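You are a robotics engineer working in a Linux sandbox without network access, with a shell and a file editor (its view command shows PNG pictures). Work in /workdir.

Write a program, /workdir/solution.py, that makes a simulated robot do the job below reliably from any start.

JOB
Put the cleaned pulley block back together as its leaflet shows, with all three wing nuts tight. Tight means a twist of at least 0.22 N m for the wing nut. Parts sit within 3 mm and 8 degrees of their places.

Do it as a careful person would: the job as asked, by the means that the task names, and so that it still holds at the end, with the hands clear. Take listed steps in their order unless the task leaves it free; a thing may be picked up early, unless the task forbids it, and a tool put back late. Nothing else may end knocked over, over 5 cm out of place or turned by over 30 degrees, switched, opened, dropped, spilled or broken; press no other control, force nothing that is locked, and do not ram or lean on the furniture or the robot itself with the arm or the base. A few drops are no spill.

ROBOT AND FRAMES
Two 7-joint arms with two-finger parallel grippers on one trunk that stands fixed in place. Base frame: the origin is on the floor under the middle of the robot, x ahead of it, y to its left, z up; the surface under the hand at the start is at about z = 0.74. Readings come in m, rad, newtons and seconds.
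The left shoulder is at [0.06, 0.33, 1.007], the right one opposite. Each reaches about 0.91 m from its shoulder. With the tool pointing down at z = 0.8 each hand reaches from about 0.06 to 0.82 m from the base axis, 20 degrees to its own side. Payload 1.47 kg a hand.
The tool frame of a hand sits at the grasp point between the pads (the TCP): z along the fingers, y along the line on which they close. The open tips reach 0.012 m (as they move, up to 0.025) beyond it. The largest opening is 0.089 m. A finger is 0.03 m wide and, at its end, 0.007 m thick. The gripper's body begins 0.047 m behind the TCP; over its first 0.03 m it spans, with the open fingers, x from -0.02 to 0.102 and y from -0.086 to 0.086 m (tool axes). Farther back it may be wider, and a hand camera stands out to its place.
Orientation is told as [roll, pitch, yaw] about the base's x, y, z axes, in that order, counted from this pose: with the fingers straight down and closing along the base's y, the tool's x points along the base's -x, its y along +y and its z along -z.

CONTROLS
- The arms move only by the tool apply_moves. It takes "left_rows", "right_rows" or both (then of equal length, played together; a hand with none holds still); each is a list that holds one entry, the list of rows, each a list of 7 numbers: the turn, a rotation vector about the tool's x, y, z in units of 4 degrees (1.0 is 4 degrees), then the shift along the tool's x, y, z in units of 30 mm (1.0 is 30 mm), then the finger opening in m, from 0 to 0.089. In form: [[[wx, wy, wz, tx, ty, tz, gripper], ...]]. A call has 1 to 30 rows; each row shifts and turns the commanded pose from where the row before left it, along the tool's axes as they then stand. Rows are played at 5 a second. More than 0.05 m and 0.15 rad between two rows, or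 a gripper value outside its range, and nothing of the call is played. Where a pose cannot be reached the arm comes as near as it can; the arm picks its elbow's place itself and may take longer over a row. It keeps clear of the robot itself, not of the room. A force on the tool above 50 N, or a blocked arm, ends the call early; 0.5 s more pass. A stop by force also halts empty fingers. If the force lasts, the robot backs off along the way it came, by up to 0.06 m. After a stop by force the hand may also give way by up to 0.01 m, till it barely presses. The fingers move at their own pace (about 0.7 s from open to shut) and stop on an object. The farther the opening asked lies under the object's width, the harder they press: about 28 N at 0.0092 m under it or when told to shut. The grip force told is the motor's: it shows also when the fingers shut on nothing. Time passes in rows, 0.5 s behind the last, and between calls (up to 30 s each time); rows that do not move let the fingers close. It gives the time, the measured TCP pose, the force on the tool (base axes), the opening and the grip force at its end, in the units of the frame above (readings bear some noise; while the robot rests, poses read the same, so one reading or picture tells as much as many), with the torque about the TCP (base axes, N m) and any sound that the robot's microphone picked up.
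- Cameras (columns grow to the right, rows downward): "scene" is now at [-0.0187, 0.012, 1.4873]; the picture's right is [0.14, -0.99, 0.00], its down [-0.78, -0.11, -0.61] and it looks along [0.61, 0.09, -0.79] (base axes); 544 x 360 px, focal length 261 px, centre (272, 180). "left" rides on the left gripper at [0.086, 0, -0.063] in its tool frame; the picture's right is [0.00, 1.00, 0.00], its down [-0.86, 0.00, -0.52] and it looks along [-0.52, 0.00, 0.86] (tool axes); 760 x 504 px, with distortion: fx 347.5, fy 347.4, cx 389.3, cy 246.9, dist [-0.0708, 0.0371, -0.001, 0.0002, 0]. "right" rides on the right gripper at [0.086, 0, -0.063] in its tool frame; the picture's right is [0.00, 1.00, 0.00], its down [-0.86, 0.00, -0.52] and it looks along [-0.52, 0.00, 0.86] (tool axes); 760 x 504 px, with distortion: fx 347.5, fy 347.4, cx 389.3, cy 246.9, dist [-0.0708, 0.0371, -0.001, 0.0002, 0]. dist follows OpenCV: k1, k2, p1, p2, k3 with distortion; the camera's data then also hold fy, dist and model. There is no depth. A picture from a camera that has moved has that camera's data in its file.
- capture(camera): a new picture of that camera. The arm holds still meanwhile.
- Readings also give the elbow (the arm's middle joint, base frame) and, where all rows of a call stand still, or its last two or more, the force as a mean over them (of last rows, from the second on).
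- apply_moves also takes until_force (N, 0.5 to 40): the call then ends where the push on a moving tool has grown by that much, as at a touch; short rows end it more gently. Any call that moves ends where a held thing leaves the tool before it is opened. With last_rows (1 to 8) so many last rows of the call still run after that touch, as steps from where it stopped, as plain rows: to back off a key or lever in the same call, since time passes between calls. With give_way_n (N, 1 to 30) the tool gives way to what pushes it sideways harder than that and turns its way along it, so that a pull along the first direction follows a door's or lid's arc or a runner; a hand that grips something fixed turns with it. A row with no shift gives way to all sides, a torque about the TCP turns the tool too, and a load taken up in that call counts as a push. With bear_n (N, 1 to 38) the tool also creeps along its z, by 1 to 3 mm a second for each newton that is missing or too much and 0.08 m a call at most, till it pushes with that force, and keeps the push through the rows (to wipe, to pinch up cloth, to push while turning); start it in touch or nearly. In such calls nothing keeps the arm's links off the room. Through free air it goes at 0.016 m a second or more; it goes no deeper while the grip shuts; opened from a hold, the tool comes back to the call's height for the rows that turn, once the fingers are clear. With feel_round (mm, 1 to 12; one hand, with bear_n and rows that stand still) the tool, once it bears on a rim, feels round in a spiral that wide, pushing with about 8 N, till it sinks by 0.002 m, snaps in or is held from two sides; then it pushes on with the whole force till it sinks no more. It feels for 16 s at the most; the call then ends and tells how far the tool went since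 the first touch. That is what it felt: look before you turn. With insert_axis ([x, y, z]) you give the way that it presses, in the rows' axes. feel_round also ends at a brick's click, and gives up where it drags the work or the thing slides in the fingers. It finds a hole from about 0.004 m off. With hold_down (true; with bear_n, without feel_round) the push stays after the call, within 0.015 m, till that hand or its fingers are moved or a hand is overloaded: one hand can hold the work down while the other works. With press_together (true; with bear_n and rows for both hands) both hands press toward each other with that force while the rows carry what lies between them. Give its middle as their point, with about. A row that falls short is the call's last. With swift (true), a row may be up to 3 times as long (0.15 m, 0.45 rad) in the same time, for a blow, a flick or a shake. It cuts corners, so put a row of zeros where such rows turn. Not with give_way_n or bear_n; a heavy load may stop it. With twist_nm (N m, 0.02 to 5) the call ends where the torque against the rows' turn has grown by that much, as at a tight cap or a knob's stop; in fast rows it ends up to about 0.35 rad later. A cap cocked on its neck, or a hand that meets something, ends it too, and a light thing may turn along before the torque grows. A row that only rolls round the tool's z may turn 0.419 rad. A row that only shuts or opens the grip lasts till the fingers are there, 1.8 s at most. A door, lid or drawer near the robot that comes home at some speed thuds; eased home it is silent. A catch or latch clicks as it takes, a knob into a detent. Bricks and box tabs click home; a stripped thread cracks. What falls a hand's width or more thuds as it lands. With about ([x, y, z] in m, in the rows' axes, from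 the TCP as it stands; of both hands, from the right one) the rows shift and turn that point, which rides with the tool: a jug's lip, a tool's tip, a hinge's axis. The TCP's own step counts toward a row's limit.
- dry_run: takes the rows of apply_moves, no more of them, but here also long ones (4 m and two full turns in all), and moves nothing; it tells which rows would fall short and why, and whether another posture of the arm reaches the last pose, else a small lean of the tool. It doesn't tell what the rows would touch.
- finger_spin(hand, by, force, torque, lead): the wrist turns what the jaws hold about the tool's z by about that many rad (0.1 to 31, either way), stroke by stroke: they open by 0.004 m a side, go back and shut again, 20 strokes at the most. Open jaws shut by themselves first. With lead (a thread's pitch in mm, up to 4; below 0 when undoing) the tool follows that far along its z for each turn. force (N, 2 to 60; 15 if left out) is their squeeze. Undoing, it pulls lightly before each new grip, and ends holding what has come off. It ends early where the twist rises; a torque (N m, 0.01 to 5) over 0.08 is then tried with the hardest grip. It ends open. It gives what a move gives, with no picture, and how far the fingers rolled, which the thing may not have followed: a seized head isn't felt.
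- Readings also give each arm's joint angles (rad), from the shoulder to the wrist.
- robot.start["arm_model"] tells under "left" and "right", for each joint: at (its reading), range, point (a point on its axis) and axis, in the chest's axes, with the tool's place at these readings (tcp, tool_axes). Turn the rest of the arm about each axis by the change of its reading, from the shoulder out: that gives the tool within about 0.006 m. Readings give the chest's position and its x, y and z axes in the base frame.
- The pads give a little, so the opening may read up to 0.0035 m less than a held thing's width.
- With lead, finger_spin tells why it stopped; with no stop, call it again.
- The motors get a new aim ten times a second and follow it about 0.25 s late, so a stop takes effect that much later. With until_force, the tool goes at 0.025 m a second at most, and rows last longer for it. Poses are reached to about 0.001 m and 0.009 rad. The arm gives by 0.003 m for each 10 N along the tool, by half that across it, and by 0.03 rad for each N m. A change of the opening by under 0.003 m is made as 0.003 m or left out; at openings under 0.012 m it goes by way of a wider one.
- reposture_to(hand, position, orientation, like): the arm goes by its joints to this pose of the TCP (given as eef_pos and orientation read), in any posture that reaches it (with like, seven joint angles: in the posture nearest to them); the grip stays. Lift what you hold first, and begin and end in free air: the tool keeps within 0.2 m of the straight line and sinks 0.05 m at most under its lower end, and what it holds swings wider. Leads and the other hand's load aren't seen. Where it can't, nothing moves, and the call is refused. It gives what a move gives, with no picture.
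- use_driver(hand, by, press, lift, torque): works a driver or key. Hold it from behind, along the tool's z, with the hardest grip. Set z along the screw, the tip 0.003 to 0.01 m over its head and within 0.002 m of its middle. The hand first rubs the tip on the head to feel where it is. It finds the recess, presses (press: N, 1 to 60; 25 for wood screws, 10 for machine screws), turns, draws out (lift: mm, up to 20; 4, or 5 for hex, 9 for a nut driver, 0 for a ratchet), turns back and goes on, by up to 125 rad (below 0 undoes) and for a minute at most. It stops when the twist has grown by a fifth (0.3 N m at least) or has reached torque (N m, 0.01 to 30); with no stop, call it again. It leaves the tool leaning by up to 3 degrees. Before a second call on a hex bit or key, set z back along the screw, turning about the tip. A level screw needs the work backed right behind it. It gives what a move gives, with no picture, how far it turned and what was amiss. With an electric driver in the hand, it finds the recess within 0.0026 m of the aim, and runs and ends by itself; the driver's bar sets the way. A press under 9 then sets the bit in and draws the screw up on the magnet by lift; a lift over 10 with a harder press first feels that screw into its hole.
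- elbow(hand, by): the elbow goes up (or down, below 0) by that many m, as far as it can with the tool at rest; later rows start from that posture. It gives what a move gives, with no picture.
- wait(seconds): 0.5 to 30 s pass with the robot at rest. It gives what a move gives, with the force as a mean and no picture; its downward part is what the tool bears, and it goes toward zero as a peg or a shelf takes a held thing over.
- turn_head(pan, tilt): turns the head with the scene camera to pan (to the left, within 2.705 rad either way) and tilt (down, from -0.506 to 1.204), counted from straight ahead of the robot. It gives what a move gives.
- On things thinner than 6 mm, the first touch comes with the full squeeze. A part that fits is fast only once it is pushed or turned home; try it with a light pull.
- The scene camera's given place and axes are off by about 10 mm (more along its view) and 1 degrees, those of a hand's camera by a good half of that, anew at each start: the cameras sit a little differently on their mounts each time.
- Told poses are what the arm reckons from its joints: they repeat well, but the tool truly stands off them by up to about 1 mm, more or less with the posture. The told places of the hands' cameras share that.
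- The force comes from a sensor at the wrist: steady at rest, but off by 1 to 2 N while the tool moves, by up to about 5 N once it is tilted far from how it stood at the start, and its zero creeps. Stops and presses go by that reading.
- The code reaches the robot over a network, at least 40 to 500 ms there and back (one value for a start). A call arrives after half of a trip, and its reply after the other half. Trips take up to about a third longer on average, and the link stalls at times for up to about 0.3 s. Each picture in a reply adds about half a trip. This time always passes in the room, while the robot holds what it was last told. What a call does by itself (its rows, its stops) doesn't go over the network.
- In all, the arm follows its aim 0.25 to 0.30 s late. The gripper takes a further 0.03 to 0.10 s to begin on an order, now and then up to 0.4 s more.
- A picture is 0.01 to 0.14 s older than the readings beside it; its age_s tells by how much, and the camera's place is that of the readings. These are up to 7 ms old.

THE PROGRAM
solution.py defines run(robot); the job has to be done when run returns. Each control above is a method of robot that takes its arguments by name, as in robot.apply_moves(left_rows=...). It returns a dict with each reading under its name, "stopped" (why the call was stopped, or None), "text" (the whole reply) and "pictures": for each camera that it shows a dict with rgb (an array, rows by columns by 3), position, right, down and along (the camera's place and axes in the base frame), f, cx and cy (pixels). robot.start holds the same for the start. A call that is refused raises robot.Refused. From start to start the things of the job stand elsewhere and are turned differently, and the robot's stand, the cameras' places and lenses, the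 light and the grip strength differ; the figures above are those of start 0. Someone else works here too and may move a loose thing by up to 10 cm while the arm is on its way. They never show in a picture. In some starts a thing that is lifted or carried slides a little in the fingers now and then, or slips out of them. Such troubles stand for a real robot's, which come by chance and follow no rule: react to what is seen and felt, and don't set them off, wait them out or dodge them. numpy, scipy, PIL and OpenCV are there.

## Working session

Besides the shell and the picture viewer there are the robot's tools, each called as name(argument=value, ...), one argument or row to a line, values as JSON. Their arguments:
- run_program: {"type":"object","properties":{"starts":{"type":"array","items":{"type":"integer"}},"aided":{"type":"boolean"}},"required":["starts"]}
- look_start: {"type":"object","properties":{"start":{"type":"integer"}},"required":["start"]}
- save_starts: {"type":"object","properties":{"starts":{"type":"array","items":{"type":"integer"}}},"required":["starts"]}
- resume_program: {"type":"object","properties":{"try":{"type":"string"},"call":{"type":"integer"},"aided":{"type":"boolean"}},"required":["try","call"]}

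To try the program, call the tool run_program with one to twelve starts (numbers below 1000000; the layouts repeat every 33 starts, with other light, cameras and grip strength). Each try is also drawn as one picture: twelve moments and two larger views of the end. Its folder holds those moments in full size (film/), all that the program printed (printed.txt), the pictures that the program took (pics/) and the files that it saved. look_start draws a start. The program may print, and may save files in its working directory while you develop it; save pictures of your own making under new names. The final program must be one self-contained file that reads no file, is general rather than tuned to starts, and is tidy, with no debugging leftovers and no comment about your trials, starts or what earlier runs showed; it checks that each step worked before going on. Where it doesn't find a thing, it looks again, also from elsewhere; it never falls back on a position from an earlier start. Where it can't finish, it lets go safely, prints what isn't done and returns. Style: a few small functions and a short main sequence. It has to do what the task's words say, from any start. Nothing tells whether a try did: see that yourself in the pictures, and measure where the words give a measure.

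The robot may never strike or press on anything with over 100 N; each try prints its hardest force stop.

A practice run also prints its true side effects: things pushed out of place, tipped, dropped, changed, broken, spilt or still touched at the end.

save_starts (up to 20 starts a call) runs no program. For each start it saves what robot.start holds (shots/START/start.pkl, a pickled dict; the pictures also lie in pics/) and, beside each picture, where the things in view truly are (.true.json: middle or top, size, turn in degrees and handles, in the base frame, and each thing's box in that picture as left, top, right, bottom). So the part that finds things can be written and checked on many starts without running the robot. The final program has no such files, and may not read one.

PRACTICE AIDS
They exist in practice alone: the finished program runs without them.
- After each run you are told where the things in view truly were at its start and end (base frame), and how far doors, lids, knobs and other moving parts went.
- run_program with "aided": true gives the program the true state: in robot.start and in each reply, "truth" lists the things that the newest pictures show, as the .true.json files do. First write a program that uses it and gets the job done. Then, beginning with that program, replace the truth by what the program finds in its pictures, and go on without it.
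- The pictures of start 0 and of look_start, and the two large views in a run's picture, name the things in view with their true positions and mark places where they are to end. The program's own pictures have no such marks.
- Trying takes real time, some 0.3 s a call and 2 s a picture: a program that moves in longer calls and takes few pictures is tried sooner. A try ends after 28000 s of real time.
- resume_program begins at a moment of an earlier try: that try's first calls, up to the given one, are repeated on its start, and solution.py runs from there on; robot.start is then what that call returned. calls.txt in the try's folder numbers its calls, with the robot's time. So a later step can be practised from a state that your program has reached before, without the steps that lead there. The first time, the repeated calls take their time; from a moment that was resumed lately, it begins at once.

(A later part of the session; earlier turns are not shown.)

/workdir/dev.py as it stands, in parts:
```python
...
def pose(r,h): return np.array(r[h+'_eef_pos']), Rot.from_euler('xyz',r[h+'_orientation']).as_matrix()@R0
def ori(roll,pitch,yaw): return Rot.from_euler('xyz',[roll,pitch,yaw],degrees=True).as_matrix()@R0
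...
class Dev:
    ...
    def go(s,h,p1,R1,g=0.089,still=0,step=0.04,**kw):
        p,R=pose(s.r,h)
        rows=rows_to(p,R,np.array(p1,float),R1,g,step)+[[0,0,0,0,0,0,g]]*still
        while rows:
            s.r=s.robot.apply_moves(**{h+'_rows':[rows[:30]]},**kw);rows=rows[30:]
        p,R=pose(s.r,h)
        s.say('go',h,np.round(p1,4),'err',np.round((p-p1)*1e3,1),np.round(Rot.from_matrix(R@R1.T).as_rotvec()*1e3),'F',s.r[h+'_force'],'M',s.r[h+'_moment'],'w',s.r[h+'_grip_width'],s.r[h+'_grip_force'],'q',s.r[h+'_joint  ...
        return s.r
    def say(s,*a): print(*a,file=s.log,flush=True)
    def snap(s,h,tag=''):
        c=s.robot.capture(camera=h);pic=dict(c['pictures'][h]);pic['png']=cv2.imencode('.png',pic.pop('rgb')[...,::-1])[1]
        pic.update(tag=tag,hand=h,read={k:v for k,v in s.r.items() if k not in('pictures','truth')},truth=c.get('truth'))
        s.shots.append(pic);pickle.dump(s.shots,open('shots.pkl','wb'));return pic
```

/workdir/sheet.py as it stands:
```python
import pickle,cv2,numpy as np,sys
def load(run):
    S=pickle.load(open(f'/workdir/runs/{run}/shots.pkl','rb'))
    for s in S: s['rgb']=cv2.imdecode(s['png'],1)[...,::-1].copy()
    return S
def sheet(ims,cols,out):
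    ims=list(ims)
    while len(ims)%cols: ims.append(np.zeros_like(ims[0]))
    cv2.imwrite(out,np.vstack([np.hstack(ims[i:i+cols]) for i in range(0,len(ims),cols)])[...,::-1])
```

View /workdir/v/a.png

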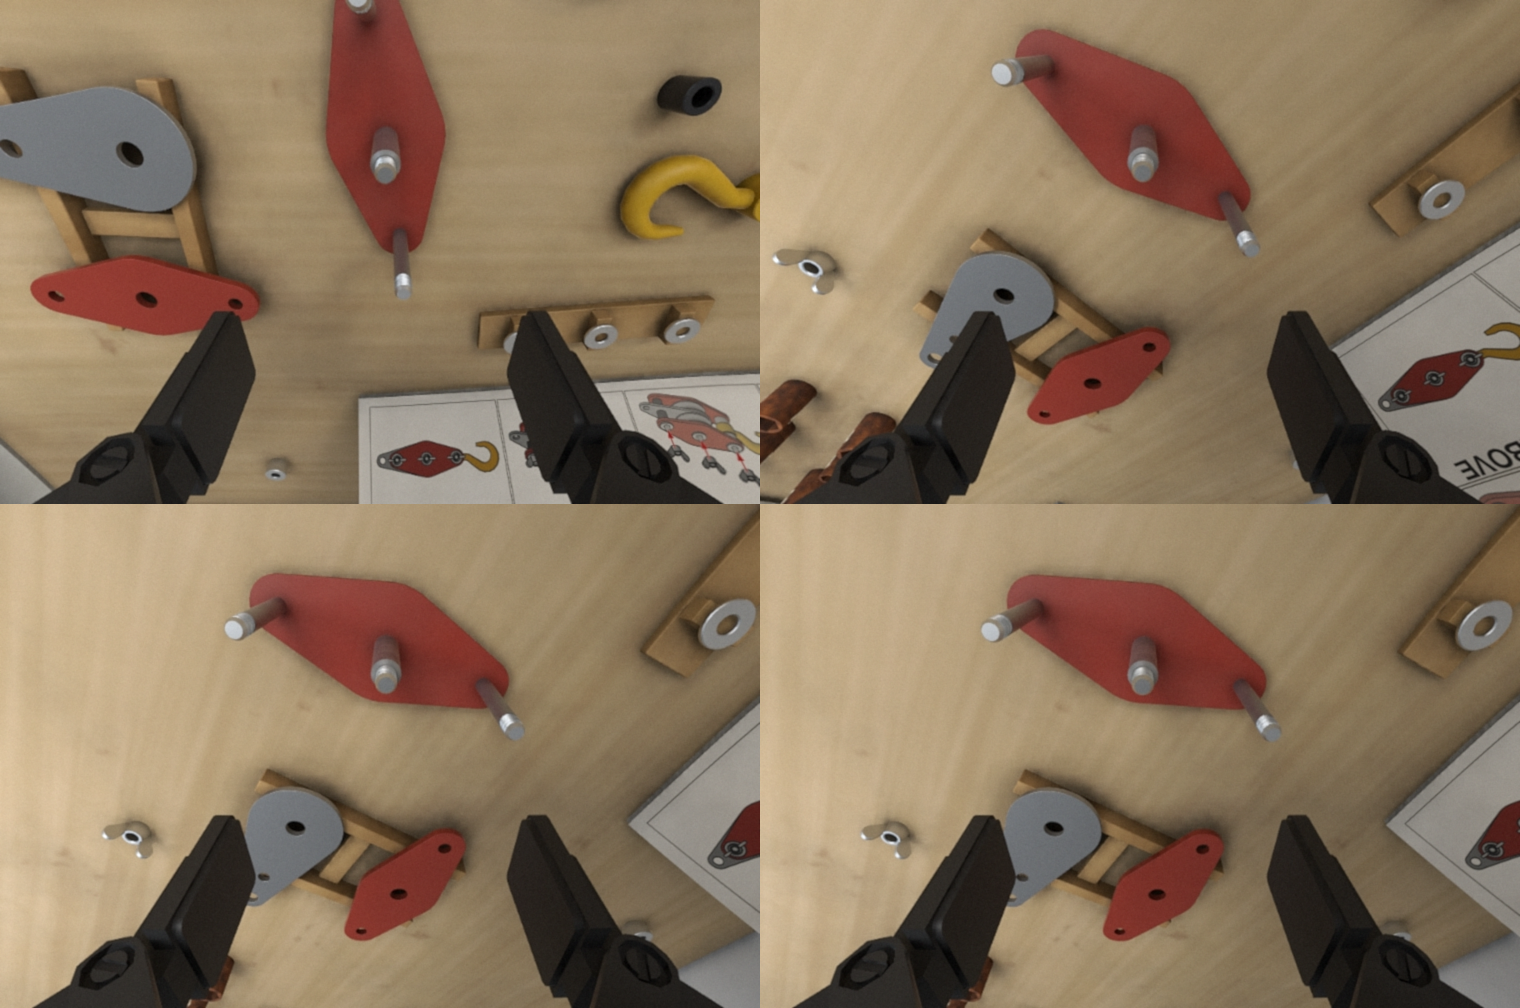

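View /workdir/v/b.png

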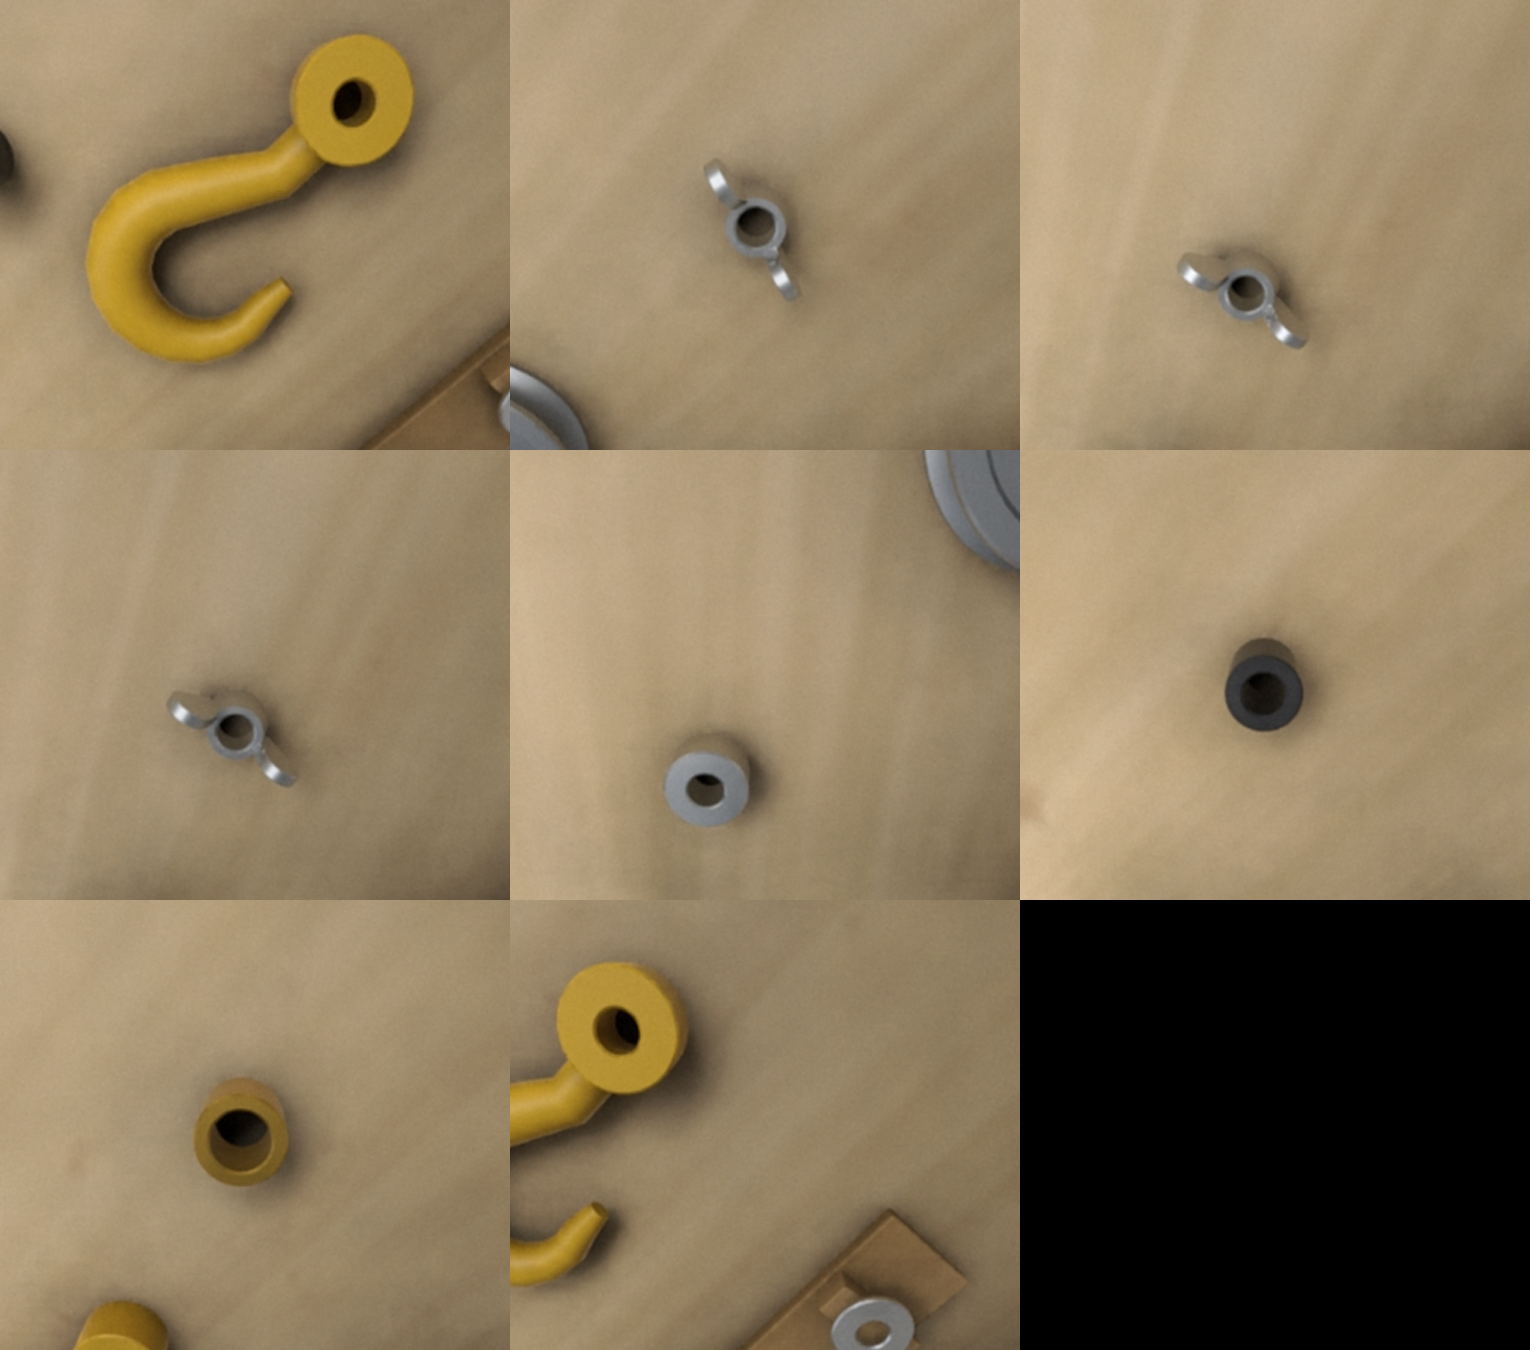

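View /workdir/v/c.png

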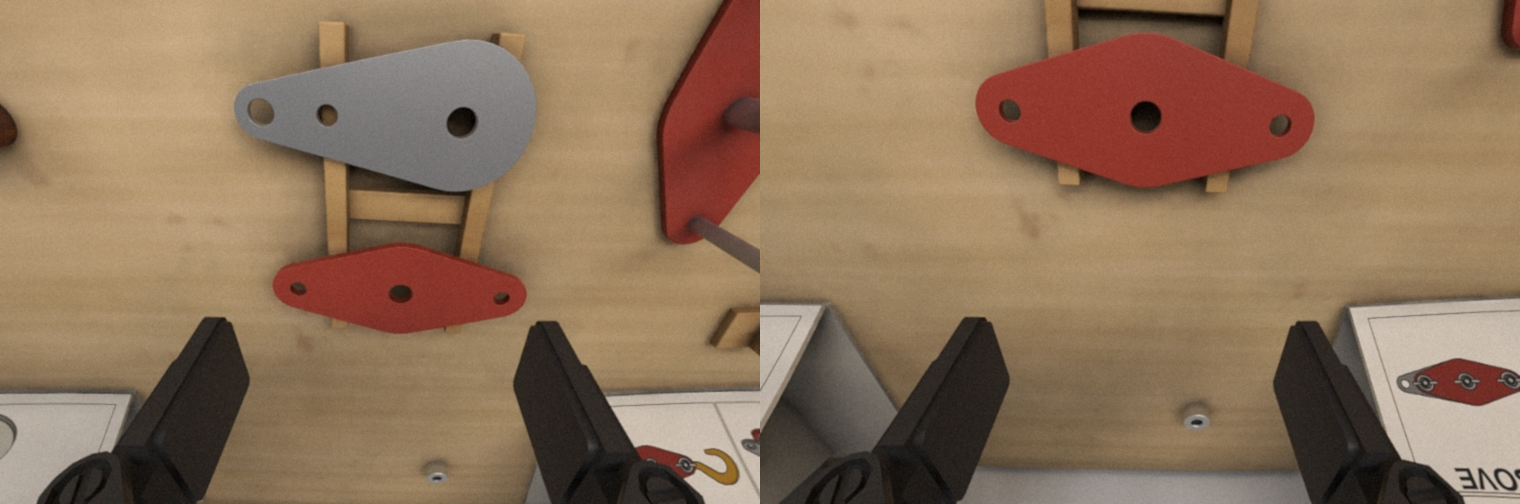

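```bash
cd /workdir; cat >> dev.py <<'E'
def turn_to(d,h,p1,yaw0,yaw1,g=0.089,still=2):
    p,_=pose(d.r,h);n=int(max(1,np.ceil(abs(yaw1-yaw0)/90)))
    for i in range(1,n+1):
        d.go(h,p+(np.array(p1)-p)*i/n,ori(0,0,yaw0+(yaw1-yaw0)*i/n),g,still=still if i==n else 0)
E
cat > solution.py <<'E'
import sys; sys.path.insert(0,'/workdir')
from dev import *
def run(robot):
    d=Dev(robot)
    d.go('right',[0.35,-0.40,1.0],ori(0,0,-30))
    cur={'left':0,'right':-30}
    def at(h,p,yaw):
        turn_to(d,h,p,cur[h],yaw);cur[h]=yaw
    def view(h,xy,yaw,z,ahead=0.03,tag=''):
        R=ori(0,0,yaw); p=np.array([*xy,z])+R@np.array([-0.086+ahead,0,0])
        at(h,p,yaw); d.snap(h,tag)
    at('left',[0.5,0.0,0.9],0)
    for yaw in (0,60,120,180,240,300): view('left',(0.574,-0.028),yaw,0.87,0.05,'plate')
    view('left',(0.574,-0.028),278,0.83,0.0,'plate')
    view('left',(0.574,-0.028),278,0.83,0.086,'plate')
    view('left',(0.574,-0.028),98,0.83,0.0,'plate')
    view('left',(0.574,-0.028),98,0.83,0.086,'plate')
    view('left',(0.574,-0.028),98,0.80,0.14,'plate')
    at('left',[0.5,0.1,0.86],90)
    for nm,xy,z in (('sheave',(0.474,0.067),0.80),('nut',(0.484,0.167),0.79),('hook',(0.604,0.15),0.80),('bush',(0.584,0.25),0.79),('spacer',(0.343,0.203),0.79),('collar',(0.408,-0.012),0.79)):
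        view('left',xy,90,z,0.0,nm); view('left',xy,90,z,0.086,nm)
    at('left',[0.45,0.1,0.86],20)
    view('left',(0.65,0.118),20,0.80,0.0,'washer');view('left',(0.7,0.118),20,0.80,0.086,'washer')
    p=np.array([0.33,0.05,0.85])
    at('left',p,90)
    for i in range(4): d.go('left',p,ori(0,0,90),still=1)
    for i in range(3):
        d.r=robot.apply_moves(left_rows=[[[0,0,0,0,0,0,0.089]]]);d.say(d.r['left_eef_pos'],d.r['left_orientation'])
    for i in range(6):
        d.r=robot.apply_moves(left_rows=[[[0,0,0,0.0003/0.03,0,0,0.089]]]);d.say('x.3',d.r['left_eef_pos'],d.r['left_orientation'])
    for i in range(6):
        d.r=robot.apply_moves(left_rows=[[[0,0,0.002/np.radians(4),0,0,0,0.089]]]);d.say('rz2',d.r['left_eef_pos'],d.r['left_orientation'])
    for w in (0.06,0.04,0.02,0.01,0.0):
        d.go('left',p,ori(0,0,90),g=w,still=3);d.snap('left','fingers')
    for w in (0.0,0.02,0.06,0.089):
        d.go('left',[0.33,0.05,0.775],ori(0,0,90),g=w,still=3)
        d.go('left',[0.33,0.05,0.74],ori(0,0,90),g=w,step=0.002,until_force=3)
    d.say(d.r['text'])
    d.go('left',p,ori(0,0,90))
E
```

```text
(no output)
```

run_program(
  starts=[0],
)

```text
start 0: the program ran to its end; ended at 137 s after 94 calls; force stops 0; side effects: none; picture: runs/006_start0/film.png
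truly, at the start (base frame, m): red pinned cheek plate middle [0.574, -0.028, 0.77], turned -172.0 degrees; grooved sheave middle [0.493, 0.456, 0.748], turned -153.0 degrees; brass bush middle [0.572, 0.35, 0.749], turned -41.0 degrees; tall black spacer middle [0.343, 0.203, 0.749], turned -127.0 degrees; short silver collar middle [0.891, -0.135, 0.746], turned 176.0 degrees; grooved sheave middle [0.474, 0.067, 0.748], turned 86.0 degrees; brass bush middle [0.584, 0.25, 0.749], turned -171.0 degrees; tall black spacer middle [0.551, 0.115, 0.749], turned -68.0 degrees; short silver collar middle [0.408, -0.012, 0.746], turned -39.0 degrees; yellow hook middle [0.604, 0.15, 0.748], turned 93.0 degrees; grey middle plate middle [0.576, -0.183, 0.756], turned -93.0 degrees; red cover plate middle [0.667, -0.174, 0.756], turned -93.0 degrees; wide washer middle [0.696, 0.172, 0.756], turned -85.0 degrees; wide washer middle [0.7, 0.118, 0.756], turned -85.0 degrees; wide washer middle [0.705, 0.063, 0.756], turned -85.0 degrees; wing nut middle [0.484, 0.167, 0.749], turned 167.0 degrees
truly, at the end (base frame, m): red pinned cheek plate middle [0.574, -0.028, 0.77], turned -172.0 degrees; grooved sheave middle [0.493, 0.456, 0.748], turned -153.0 degrees; brass bush middle [0.572, 0.35, 0.749], turned -41.0 degrees; tall black spacer middle [0.343, 0.203, 0.749], turned -127.0 degrees; short silver collar middle [0.891, -0.135, 0.746], turned 176.0 degrees; grooved sheave middle [0.474, 0.067, 0.748], turned 86.0 degrees; brass bush middle [0.584, 0.25, 0.749], turned -171.0 degrees; tall black spacer middle [0.551, 0.115, 0.749], turned -68.0 degrees; short silver collar middle [0.408, -0.012, 0.746], turned -39.0 degrees; yellow hook middle [0.604, 0.15,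 0.748], turned 93.0 degrees; grey middle plate middle [0.576, -0.183, 0.756], turned -93.0 degrees; red cover plate middle [0.667, -0.174, 0.756], turned -93.0 degrees; wing nut middle [0.484, 0.167, 0.749], turned 167.0 degrees; wing nut middle [0.483, -0.226, 0.749], turned -19.0 degrees; wing nut middle [0.337, -0.209, 0.749], turned -40.0 degrees; rusty size twenty-four socket middle [0.515, -0.435, 0.758], turned -90.0 degrees
```

```bash
cd /workdir; sed -E 's/ M \[[^]]*\]//' runs/006_start0/log.txt | awk 'NR%3==0 || NR>36' | cut -c1-190 | grep -v '^right' | head -70;  python3 -c "
from sheet import *
S=load('006_start0')
print([s['tag'] for s in S])
sheet([s['rgb'] for s in S[6:10]],2,'v/a.png')
"
```

```text
go left [ 0.61  -0.028  0.87 ] err [-0.1 -0.6  0. ] [0. 0. 2.] F [0.3, 0.0, 0.2] w 0.0888 0.0 q [0.829, 0.777, -0.387, 1.25, 0.293, 1.169, -2.712] None 6.9
go left [ 0.538 -0.028  0.87 ] err [ 0.8 -0.4 -0.6] [ 2. -2. -0.] F [0.3, 0.2, -0.2] w 0.0888 0.1 q [1.379, 0.784, -0.997, 1.578, 0.695, 1.171, 0.236] None 16.9
go left [ 0.586  -0.1132  0.83  ] err [-0.9  0.9  0. ] [3. 0. 2.] F [-0.2, 0.3, 0.5] w 0.0888 0.0 q [1.18, 1.187, -1.061, 0.995, 0.962, 1.396, 2.053] None 26.0
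go left [0.562  0.0572 0.83  ] err [-0.5 -0.1 -0.1] [ 0. -2.  6.] F [-0.4, -0.2, 0.2] w 0.0888 0.1 q [1.134, 0.634, -0.752, 1.766, 0.52, 0.949, -1.26] None 36.1
go left [0.5  0.1  0.86] err [ 0.7  0.2 -0.1] [-3. -3.  2.] F [0.1, 0.4, 0.1] w 0.0888 0.1 q [1.321, 0.342, -0.888, 2.084, 0.353, 0.866, -1.34] None 43.8
go left [0.484 0.253 0.79 ] err [ 0.2  0.4 -0.2] [2. 4. 0.] F [0.2, 0.4, -0.1] w 0.0888 0.1 q [1.101, 0.318, -0.902, 2.368, 0.433, 0.621, -1.705] None 51.0
go left [0.604 0.15  0.8  ] err [-0.6 -0.5  0.1] [-0. -2. -2.] F [0.3, 0.0, -0.3] w 0.0888 0.0 q [0.932, 0.688, -0.719, 1.772, 0.564, 0.897, -1.609] None 58.2
go left [0.343 0.289 0.79 ] err [-0.6 -0.6  0.4] [-3. -0.  1.] F [0.1, -0.3, 0.2] w 0.0888 0.0 q [0.981, -0.368, -0.967, 2.869, -0.579, 0.565, -1.018] None 66.5
go left [ 0.408 -0.012  0.79 ] err [-0.2 -0.1 -0.4] [ 5.  2. -4.] F [0.0, 0.6, -0.1] w 0.0888 0.0 q [1.421, 0.428, -0.654, 2.15, 0.403, 0.691, -1.082] None 73.8
go left [0.7   0.118 0.8  ] err [-0.7 -0.9  0. ] [ 0.  5. -2.] F [-0.1, 0.2, 0.0] w 0.0888 0.2 q [0.614, 0.965, -0.49, 1.166, 0.447, 1.117, -2.684] None 82.3
go left [0.33 0.05 0.85] err [ 0.   0.  -0.7] [2. 3. 0.] F [0.2, 0.3, 0.1] w 0.0888 0.1 q [1.688, -0.119, -0.887, 2.498, -0.138, 0.73, -0.663] None 88.6
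[0.33, 0.0499, 0.85] [0.002, 0.007, 1.571]
[0.33, 0.0499, 0.85] [0.002, 0.007, 1.571]
[0.33, 0.0499, 0.85] [0.002, 0.007, 1.571]
x.3 [0.33, 0.0499, 0.85] [0.002, 0.007, 1.571]
x.3 [0.33, 0.0499, 0.85] [0.002, 0.007, 1.571]
x.3 [0.33, 0.0488, 0.8503] [0.002, 0.007, 1.571]
x.3 [0.3299, 0.0489, 0.8502] [0.002, 0.007, 1.571]
x.3 [0.3299, 0.0489, 0.8502] [0.002, 0.007, 1.571]
x.3 [0.3301, 0.0481, 0.8503] [0.002, 0.007, 1.571]
rz2 [0.33, 0.0481, 0.8502] [0.002, 0.007, 1.571]
rz2 [0.3301, 0.0481, 0.8502] [0.002, 0.007, 1.571]
rz2 [0.3301, 0.0481, 0.8503] [0.002, 0.007, 1.562]
rz2 [0.3301, 0.0481, 0.8502] [0.002, 0.007, 1.562]
rz2 [0.3301, 0.0481, 0.8502] [0.002, 0.007, 1.562]
rz2 [0.3301, 0.0481, 0.8502] [0.002, 0.007, 1.562]
go left [0.33 0.05 0.85] err [-0.4  0.3  0.3] [ 1.  4. -9.] F [0.4, 0.1, 0.0] w 0.06 0.1 q [1.747, -0.134, -0.946, 2.498, -0.161, 0.733, -0.654] None 108.6
go left [0.33 0.05 0.85] err [-0.4  0.2  0.3] [ 4. -5.  0.] F [0.0, 0.1, -0.1] w 0.04 0.0 q [1.742, -0.138, -0.939, 2.501, -0.176, 0.728, -0.63] None 110.8
go left [0.33 0.05 0.85] err [ 0.9 -0.6 -0.9] [1. 3. 3.] F [-0.2, 0.3, 0.0] w 0.02 0.0 q [1.749, -0.122, -0.948, 2.494, -0.148, 0.73, -0.651] None 112.9
go left [0.33 0.05 0.85] err [-0.5  0.   0.3] [ 2. -5.  3.] F [0.3, -0.1, 0.1] w 0.01 0.0 q [1.74, -0.14, -0.937, 2.503, -0.176, 0.728, -0.627] None 115.1
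go left [0.33 0.05 0.85] err [-0.3  0.   0.3] [-0.  4.  3.] F [0.1, 0.5, -0.1] w 0.0 23.0 q [1.744, -0.134, -0.942, 2.498, -0.161, 0.733, -0.642] None 117.5
go left [0.33  0.05  0.775] err [ 0.3  0.2 -0.2] [-3. -2. -7.] F [0.4, 0.3, -0.3] w 0.0 22.7 q [1.719, 0.199, -0.876, 2.539, 0.326, 0.492, -1.014] None 119.8
go left [0.33 0.05 0.74] err [ 0.3 -0.5 24.6] [-4. -1. -5.] F [-0.7, -0.1, 0.9] w 0.0 23.0 q [1.679, 0.239, -0.822, 2.534, 0.394, 0.469, -1.061] stopped in row 8 (left hand): the force on th
go left [0.33  0.05  0.775] err [ 0.2  0.8 -0.5] [ 4. -2.  1.] F [0.4, 0.0, -0.4] w 0.02 0.0 q [1.714, 0.201, -0.871, 2.538, 0.318, 0.496, -0.997] None 123.9
go left [0.33 0.05 0.74] err [ 0.1 -0.6 25.4] [ 4. -2.  1.] F [0.1, 0.6, 0.5] w 0.02 0.1 q [1.677, 0.237, -0.822, 2.531, 0.377, 0.478, -1.038] stopped in row 7 (left hand): the force on the 
go left [0.33  0.05  0.775] err [ 0.2  0.4 -0.2] [-7.  5.  1.] F [0.1, 0.0, -0.1] w 0.06 0.1 q [1.693, 0.195, -0.855, 2.538, 0.33, 0.497, -1.012] None 127.8
go left [0.33 0.05 0.74] err [ 0.5  0.1 21.2] [-4.  2.  1.] F [-0.5, 0.1, 1.0] w 0.06 0.0 q [1.649, 0.248, -0.794, 2.532, 0.408, 0.466, -1.068] stopped in row 9 (left hand): the force on the
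go left [0.33  0.05  0.775] err [-0.4  0.2 -0.2] [5. 4. 3.] F [0.1, 0.4, -0.1] w 0.0888 0.0 q [1.695, 0.197, -0.853, 2.534, 0.311, 0.503, -0.99] None 132.1
go left [0.33 0.05 0.74] err [-0.3  0.7 12.8] [-2. -7.  1.] F [0.3, 0.1, 0.2] w 0.0888 0.1 q [1.618, 0.274, -0.75, 2.536, 0.443, 0.435, -1.087] stopped in row 14 (left hand): the force on th
time_s: 135.7
left_eef_pos: [0.3297, 0.0507, 0.7528]
left_orientation: [-0.007, 0.002, 1.572]
left_force: [0.3, 0.1, 0.2]
left_moment: [0.0, 0.02, 0.0]
left_grip_width: 0.0888
left_grip_force: 0.1
left_joint angles: [1.618, 0.274, -0.75, 2.536, 0.443, 0.435, -1.087]
left_elbow: [0.09, 0.2119, 1.279]
left joints allow a turn about the tool's z of: [2.269, -4.712]
chest position: [0.0, 0.0001, 1.007]
chest axes: [[1.0, 0.0, 0.0], [0.0, 1.0, 0.0], [0.0, 0.0, 1.0]]
head pan, tilt: [0.143, 0.911]
stopped in row 14 (left hand): the force on the tool changed by as much as was asked; the commanded pose now lies on the row's line, as far along as the tool got
go left [0.33 0.05 0.85] err [ 0.  -0.2 -0.4] [-5.  0. -7.] F [-0.2, 0.3, -0.3] w 0.0888 0.0 q [1.724, -0.133, -0.925, 2.503, -0.155, 0.723, -0.658] None 137.1
['plate', 'plate', 'plate', 'plate', 'plate', 'plate', 'plate', 'plate', 'plate', 'plate', 'plate', 'sheave', 'sheave', 'nut', 'nut', 'hook', 'hook', 'bush', 'bush', 'spacer', 'spacer', 'collar', 'collar', 'washer', 'washer', 'fingers', 'fingers', 'fingers', 'fingers', 'fingers']
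```

View /workdir/v/a.png

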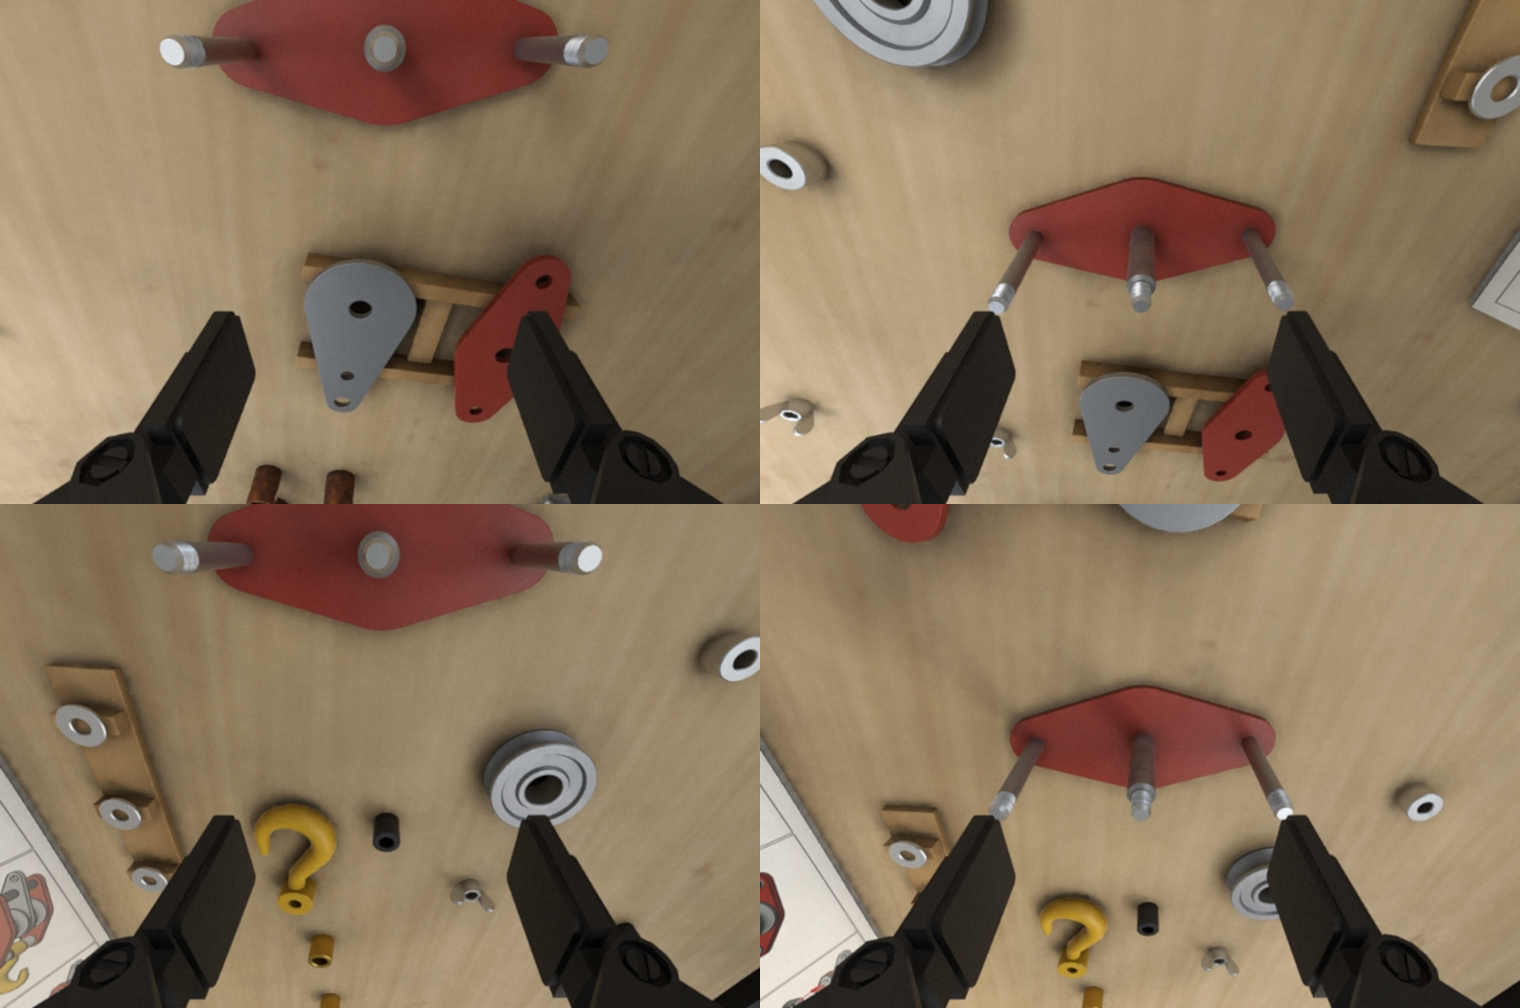

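```bash
cd /workdir; cat > cam.py <<'E'
import numpy as np,cv2
from scipy.spatial.transform import Rotation as Rot
class View:
    def __init__(s,pic,mount=np.zeros(6)):
        s.pic=pic;s.img=pic['rgb'].astype(np.float32)
        U,_,V=np.linalg.svd(np.column_stack([pic['right'],pic['down'],pic['along']]));s.R0=U@V;s.C0=np.array(pic['position'])
        s.f=np.array([pic['f'],pic.get('fy',pic['f'])]);s.c=np.array([pic['cx'],pic['cy']]);s.k=np.array(pic.get('dist',np.zeros(5)),float)
        s.set(mount)
    def set(s,m):
        s.R=s.R0@Rot.from_rotvec(m[3:6]).as_matrix();s.C=s.C0+s.R0@m[:3]
        s.ff=s.f*(1+m[6]) if len(m)>6 else s.f
        s.cc=s.c+m[7:9] if len(m)>7 else s.c
    def proj(s,X):
        q=(X-s.C)@s.R;x=q[...,0]/q[...,2];y=q[...,1]/q[...,2];r=x*x+y*y;k1,k2,p1,p2,k3=s.k
        d=1+r*(k1+r*(k2+r*k3))
        return np.stack([x*d+2*p1*x*y+p2*(r+2*x*x),y*d+p1*(r+2*y*y)+2*p2*x*y],-1)*s.ff+s.cc
    def ortho(s,c,half,res,z,yaw=0,img=None):
        n=np.arange(-half[0],half[0]+res/2,res);m=np.arange(-half[1],half[1]+res/2,res);a,b=np.meshgrid(n,-m)
        co,si=np.cos(yaw),np.sin(yaw)
        uv=s.proj(np.stack([c[0]+co*a-si*b,c[1]+si*a+co*b,np.full_like(a,z)],-1)).astype(np.float32)
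        return cv2.remap(s.img if img is None else img,uv[...,0],uv[...,1],cv2.INTER_CUBIC)
E
cat > cal0.py <<'E'
from sheet import *;from cam import *
from scipy.optimize import least_squares
from scipy.ndimage import map_coordinates
S=load('006_start0');V=[View(s) for s in S[:11]]
def outline(g,n=120):
    L,re,W,rm=g
    cs=np.array([[L,0],[0,W-rm],[-L,0],[0,-(W-rm)]]);rs=np.array([re,rm,re,rm])
    th=np.linspace(0,2*np.pi,720,endpoint=False);N=np.stack([np.cos(th),np.sin(th)],1)
    k=np.argmax(N@cs.T+rs,1);P=cs[k]+N*rs[k,None]
    P=np.vstack([P,P[:1]]);d=np.r_[0,np.cumsum(np.linalg.norm(np.diff(P,axis=0),axis=1))]
    t=np.linspace(0,d[-1],n,endpoint=False)
    f=lambda t:np.stack([np.interp(t%d[-1],d,P[:,i]) for i in (0,1)],1)
    T=f(t+2e-4)-f(t-2e-4);T/=np.linalg.norm(T,axis=1)[:,None]
    return f(t),np.stack([T[:,1],-T[:,0]],1)
def red(v):
    wood=np.median(v.img.reshape(-1,3),0);n=v.img/wood;return n[...,0]-n[...,1]
RD=[red(v) for v in V]
def pts(x,v):
    P,N=outline(x[12:16]);c,s=np.cos(x[11]),np.sin(x[11]);R=np.array([[c,-s],[s,c]])
    P=P@R.T+x[9:11];N=N@R.T
    z=np.where(((v.C0[:2]-P)*N).sum(1)>0,0.7405,0.745)
    return np.c_[P,z],np.c_[N,0*z]
x=np.r_[np.zeros(9),0.574,-0.028,np.radians(8),0.055,0.014,0.03,0.012]
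for it,rng in enumerate((25,15,8,4,3,3)):
    obs=[]
    for v,rd in zip(V,RD):
        v.set(x[:9]);P,N=pts(x,v);uv=v.proj(P);T=v.proj(P+1e-4*np.c_[-N[:,1],N[:,0],N[:,2]])-uv;n=np.c_[T[:,1],-T[:,0]];n/=np.linalg.norm(n,axis=1)[:,None]
        n*=np.sign(((v.proj(P+1e-4*N)-uv)*n).sum(1))[:,None]
        t=np.arange(-rng-2,rng+2.01,0.25);q=uv[:,None]+t[None,:,None]*n[:,None]
        pr=map_coordinates(cv2.GaussianBlur(rd,(0,0),0.8),[q[...,1],q[...,0]],order=3,mode='nearest');g=pr[:,:-8]-pr[:,8:];k=g.argmax(1);e=uv+t[k+4,None]*n
        ok=(g.max(1)>0.12)&(uv>3).all(1)&(uv<[757,501]).all(1)
        obs.append((e,n,ok))
    free=[0,1,2,3,4,5,9,10,11]+([12,13,14,15] if it>2 else [])
    def res(y,parts=False):
        xx=x.copy();xx[free]=y;o=[]
        for v,(e,n,ok) in zip(V,obs):
            v.set(xx[:9]);o.append(((v.proj(pts(xx,v)[0])-e)*n).sum(1)[ok])
        return o if parts else np.concatenate(o)
    r=least_squares(res,x[free],loss='cauchy',f_scale=max(0.4,rng/8),x_scale=1e-3,diff_step=None);x[free]=r.x
    print(np.round(x[:6]*1e3,2),x[6:9],np.round(x[9:]*1e3,2),np.median(abs(r.fun)),len(r.fun))
print([ (len(o),round(np.median(abs(o)),2)) for o in res(r.x,True)])
np.save('m0.npy',x[:6])
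ims=[]
for v in V:
    v.set(x[:6]);im=np.clip(v.ortho(x[9:11],(0.07,0.012),1e-4,0.80,x[11]),0,255).astype(np.uint8)
    for a in (-0.055,0,0.055): cv2.circle(im,(int(round(700+a*1e4)),120),40,(0,255,0),1)
    ims.append(np.hstack([im[:,30:270],im[:,580:820],im[:,1130:1370]]))
sheet(ims[:10],2,'v/a.png')
E
python3 cal0.py
```

```text
[ 1.54  2.72 -7.68  2.9   9.73  2.51] [0. 0. 0.] [574.53 -26.76 144.57  55.    14.    30.    12.  ] 0.4732091598128692 1065
[ 2.01  2.51 -7.34  2.16  7.56  1.61] [0. 0. 0.] [574.6  -26.76 145.47  55.    14.    30.    12.  ] 0.37018579484296105 1098
[ 2.19  2.55 -7.36  2.32  6.75  1.17] [0. 0. 0.] [574.6  -26.76 145.54  55.    14.    30.    12.  ] 0.4048030632204712 1093
[ 2.18  2.39 -7.05  1.63  6.91  0.87] [0. 0. 0.] [574.61 -26.77 145.76  54.88  13.76  29.68  29.68] 0.19859173425775134 1089
[ 2.2   2.43 -7.06  1.77  6.85  0.76] [0. 0. 0.] [574.61 -26.78 145.75  54.86  13.78  29.68  29.68] 0.237878168336275 1089
[ 2.2   2.42 -7.06  1.78  6.86  0.74] [0. 0. 0.] [574.61 -26.78 145.74  54.87  13.77  29.68  29.68] 0.24694077440709147 1089
[(116, np.float64(0.25)), (111, np.float64(0.01)), (111, np.float64(0.24)), (115, np.float64(0.26)), (111, np.float64(0.25)), (111, np.float64(0.02)), (71, np.float64(0.24)), (107, np.float64(0.25)), (70, np.float64(0.24)), (103, np.float64(0.25)), (63, np.float64(0.27))]
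```

View /workdir/v/a.png

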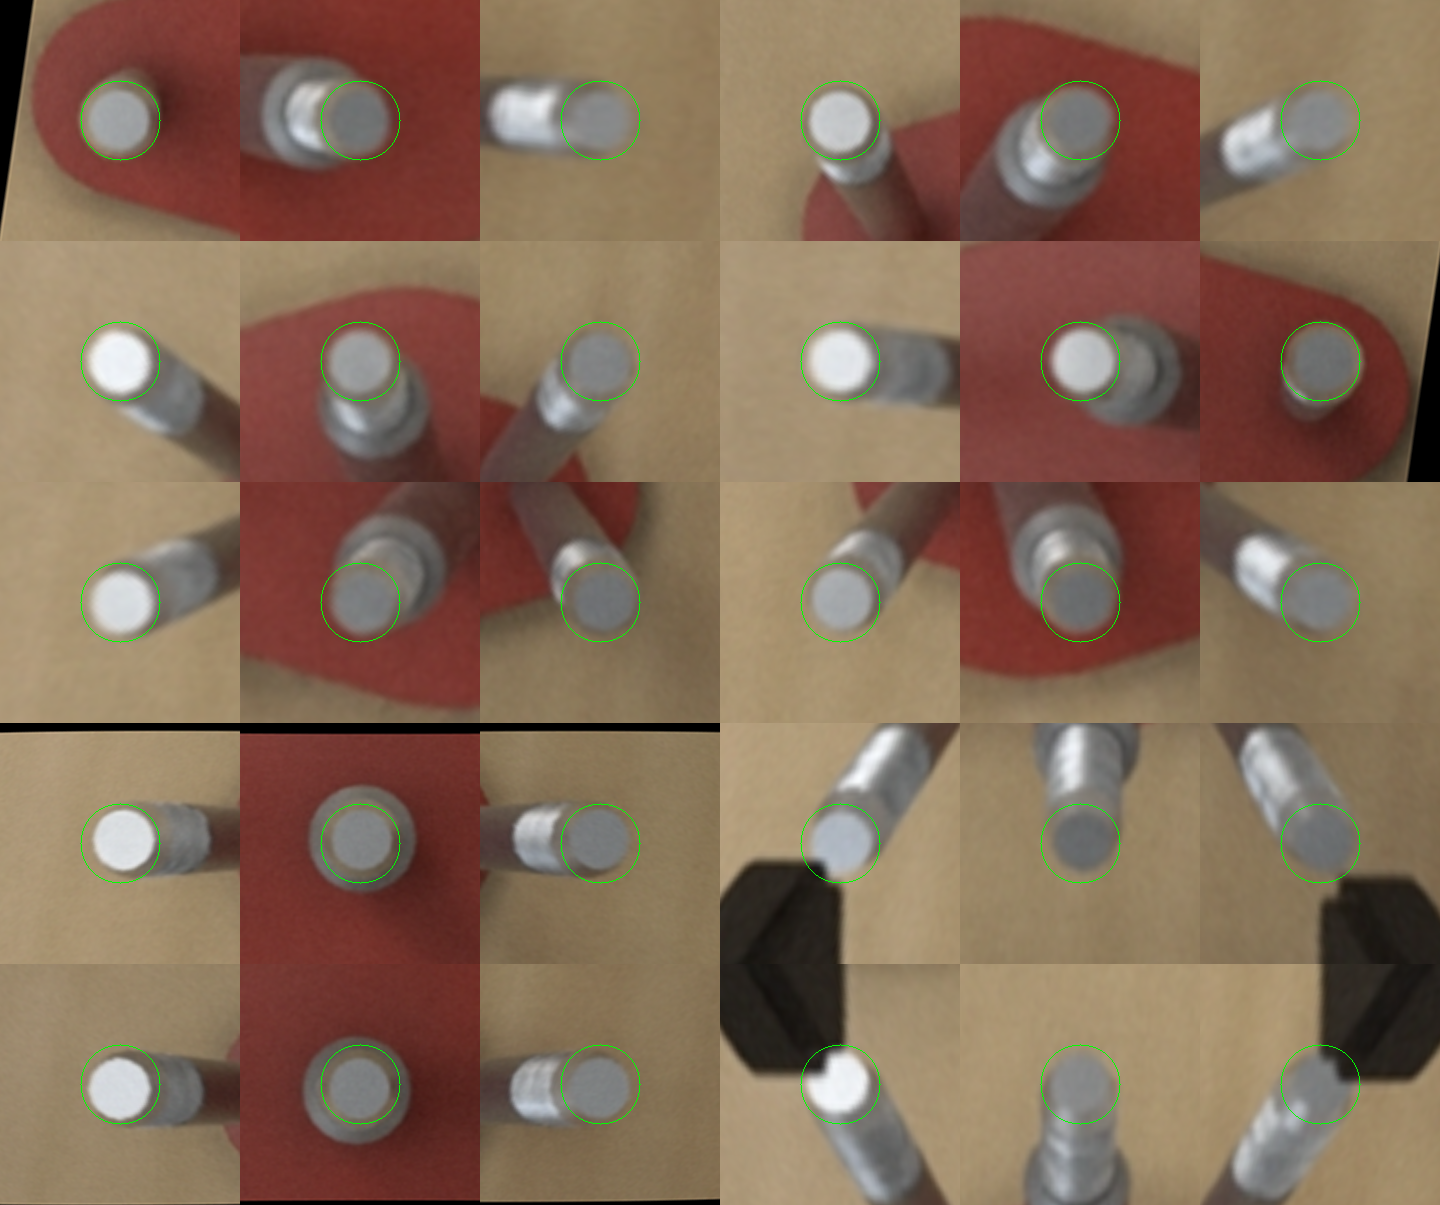

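```bash
cd /workdir; cat > meas.py <<'E'
from sheet import *;from cam import *
S=load('006_start0');m=np.load('m0.npy')
T={'sheave':((0.474,0.067),0.757),'nut':((0.484,0.167),0.750),'bush':((0.584,0.25),0.758),'spacer':((0.343,0.203),0.758),'collar':((0.408,-0.012),0.752),'washer':((0.7,0.118),0.757)}
def grid(im,res,step):
    h,w=im.shape[:2];cx,cy=w//2,h//2;k=int(round(step/res))
    for i in range(-40,41):
        for j in range(-40,41):
            if abs(i*k)<=cx and abs(j*k)<=cy: cv2.circle(im,(cx+i*k,cy+j*k),2 if i==0 or j==0 else 1,(0,255,0),-1)
    return im
ims=[]
for s in S:
    if s['tag'] in T:
        c,z=T[s['tag']];v=View(s,m);half=0.036 if s['tag']=='sheave' else 0.018
        ims.append(grid(np.clip(v.ortho(c,(half,half),half/180,z,np.radians(-13) if s['tag']=='nut' else 0),0,255).astype(np.uint8),half/180,0.005))
sheet(ims,4,'v/a.png')
E
python3 meas.py
```

```text
(no output)
```

View /workdir/v/a.png

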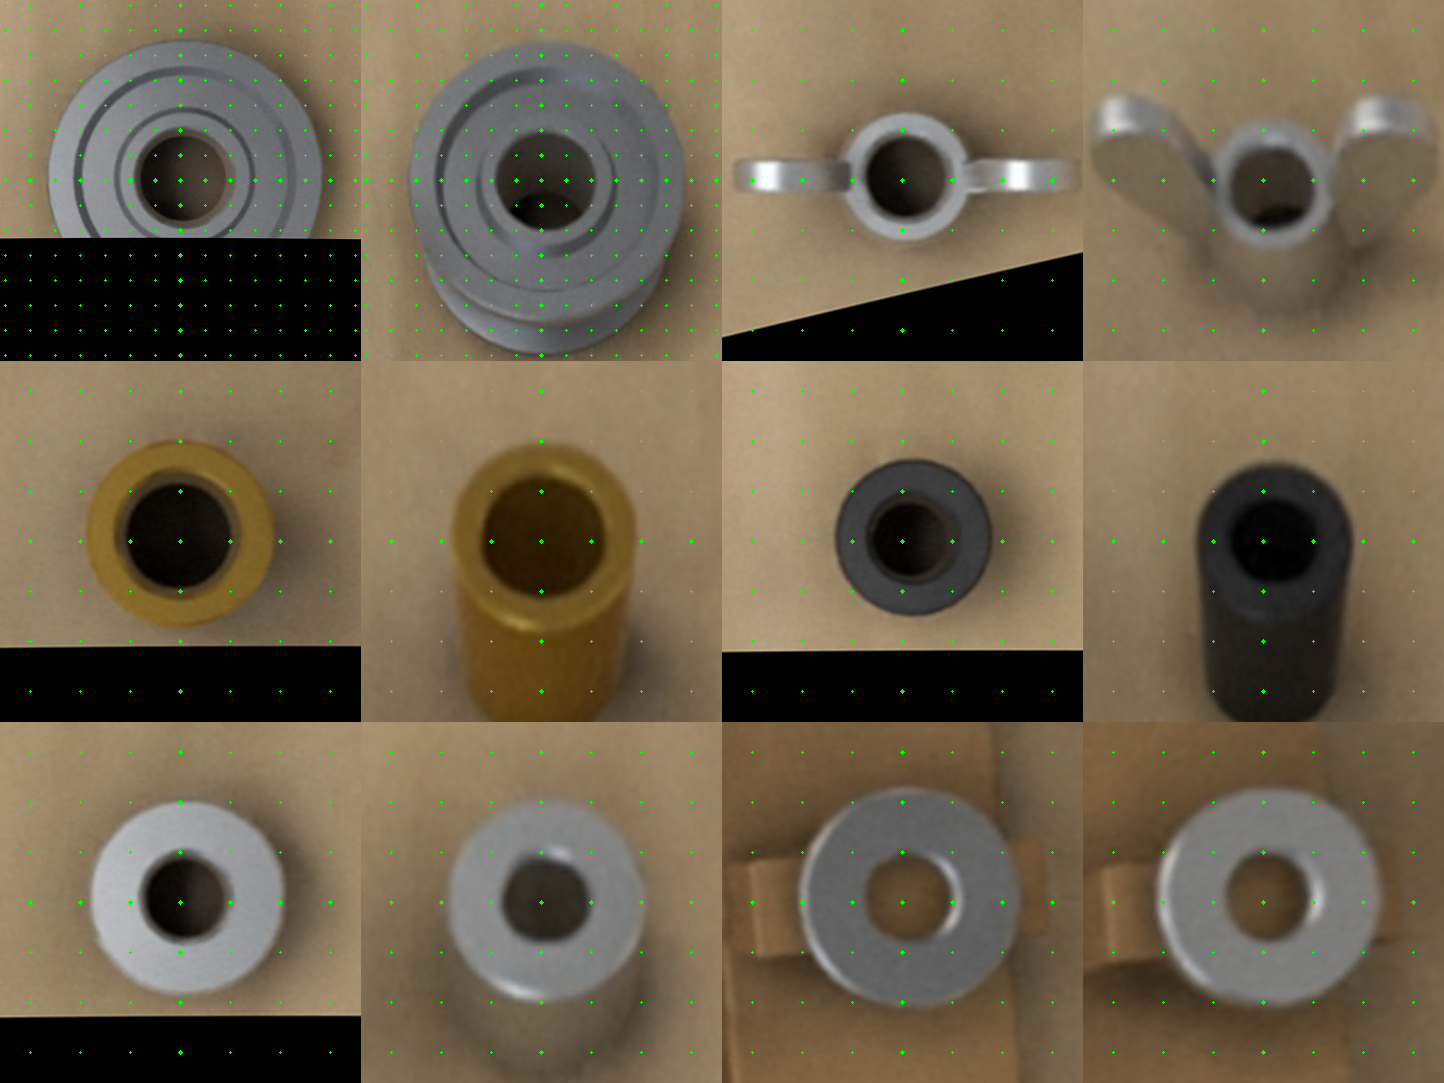

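```bash
cd /workdir; cat > meas2.py <<'E'
from sheet import *;from cam import *
from meas import grid
S=load('006_start0');m=np.load('m0.npy')
u8=lambda a:np.clip(a,0,255).astype(np.uint8)
a=grid(u8(View(S[15],m).ortho((0.604,0.15),(0.06,0.035),1/6000,0.748,np.radians(93))),1/6000,0.005)
S5=load('005_start0')
b=grid(u8(View(S5[5],m).ortho((0.604,0.15),(0.06,0.035),1/6000,0.748,np.radians(93))),1/6000,0.005)
c=grid(u8(View(S5[5],m).ortho((0.604,0.15),(0.06,0.035),1/6000,0.756,np.radians(93))),1/6000,0.005)
d=grid(u8(View(S[6],m).ortho((0.576,-0.183),(0.072,0.042),1/5000,0.758,np.radians(-93))),1/5000,0.005)
e=grid(u8(View(S5[13]).ortho((0.576,-0.183),(0.072,0.042),1/5000,0.758,np.radians(-93))),1/5000,0.005)
f=u8(View(S[6],m).ortho((0.622,-0.172),(0.12,0.07),1/3000,0.754,np.radians(-3)));f=grid(f,1/3000,0.01)
sheet([a,b,c,d,e,f],2,'v/a.png')
sheet([s['rgb'][200:,130:630] for s in S[24:]],3,'v/b.png')
E
python3 meas2.py
```

```text
(no output)
```

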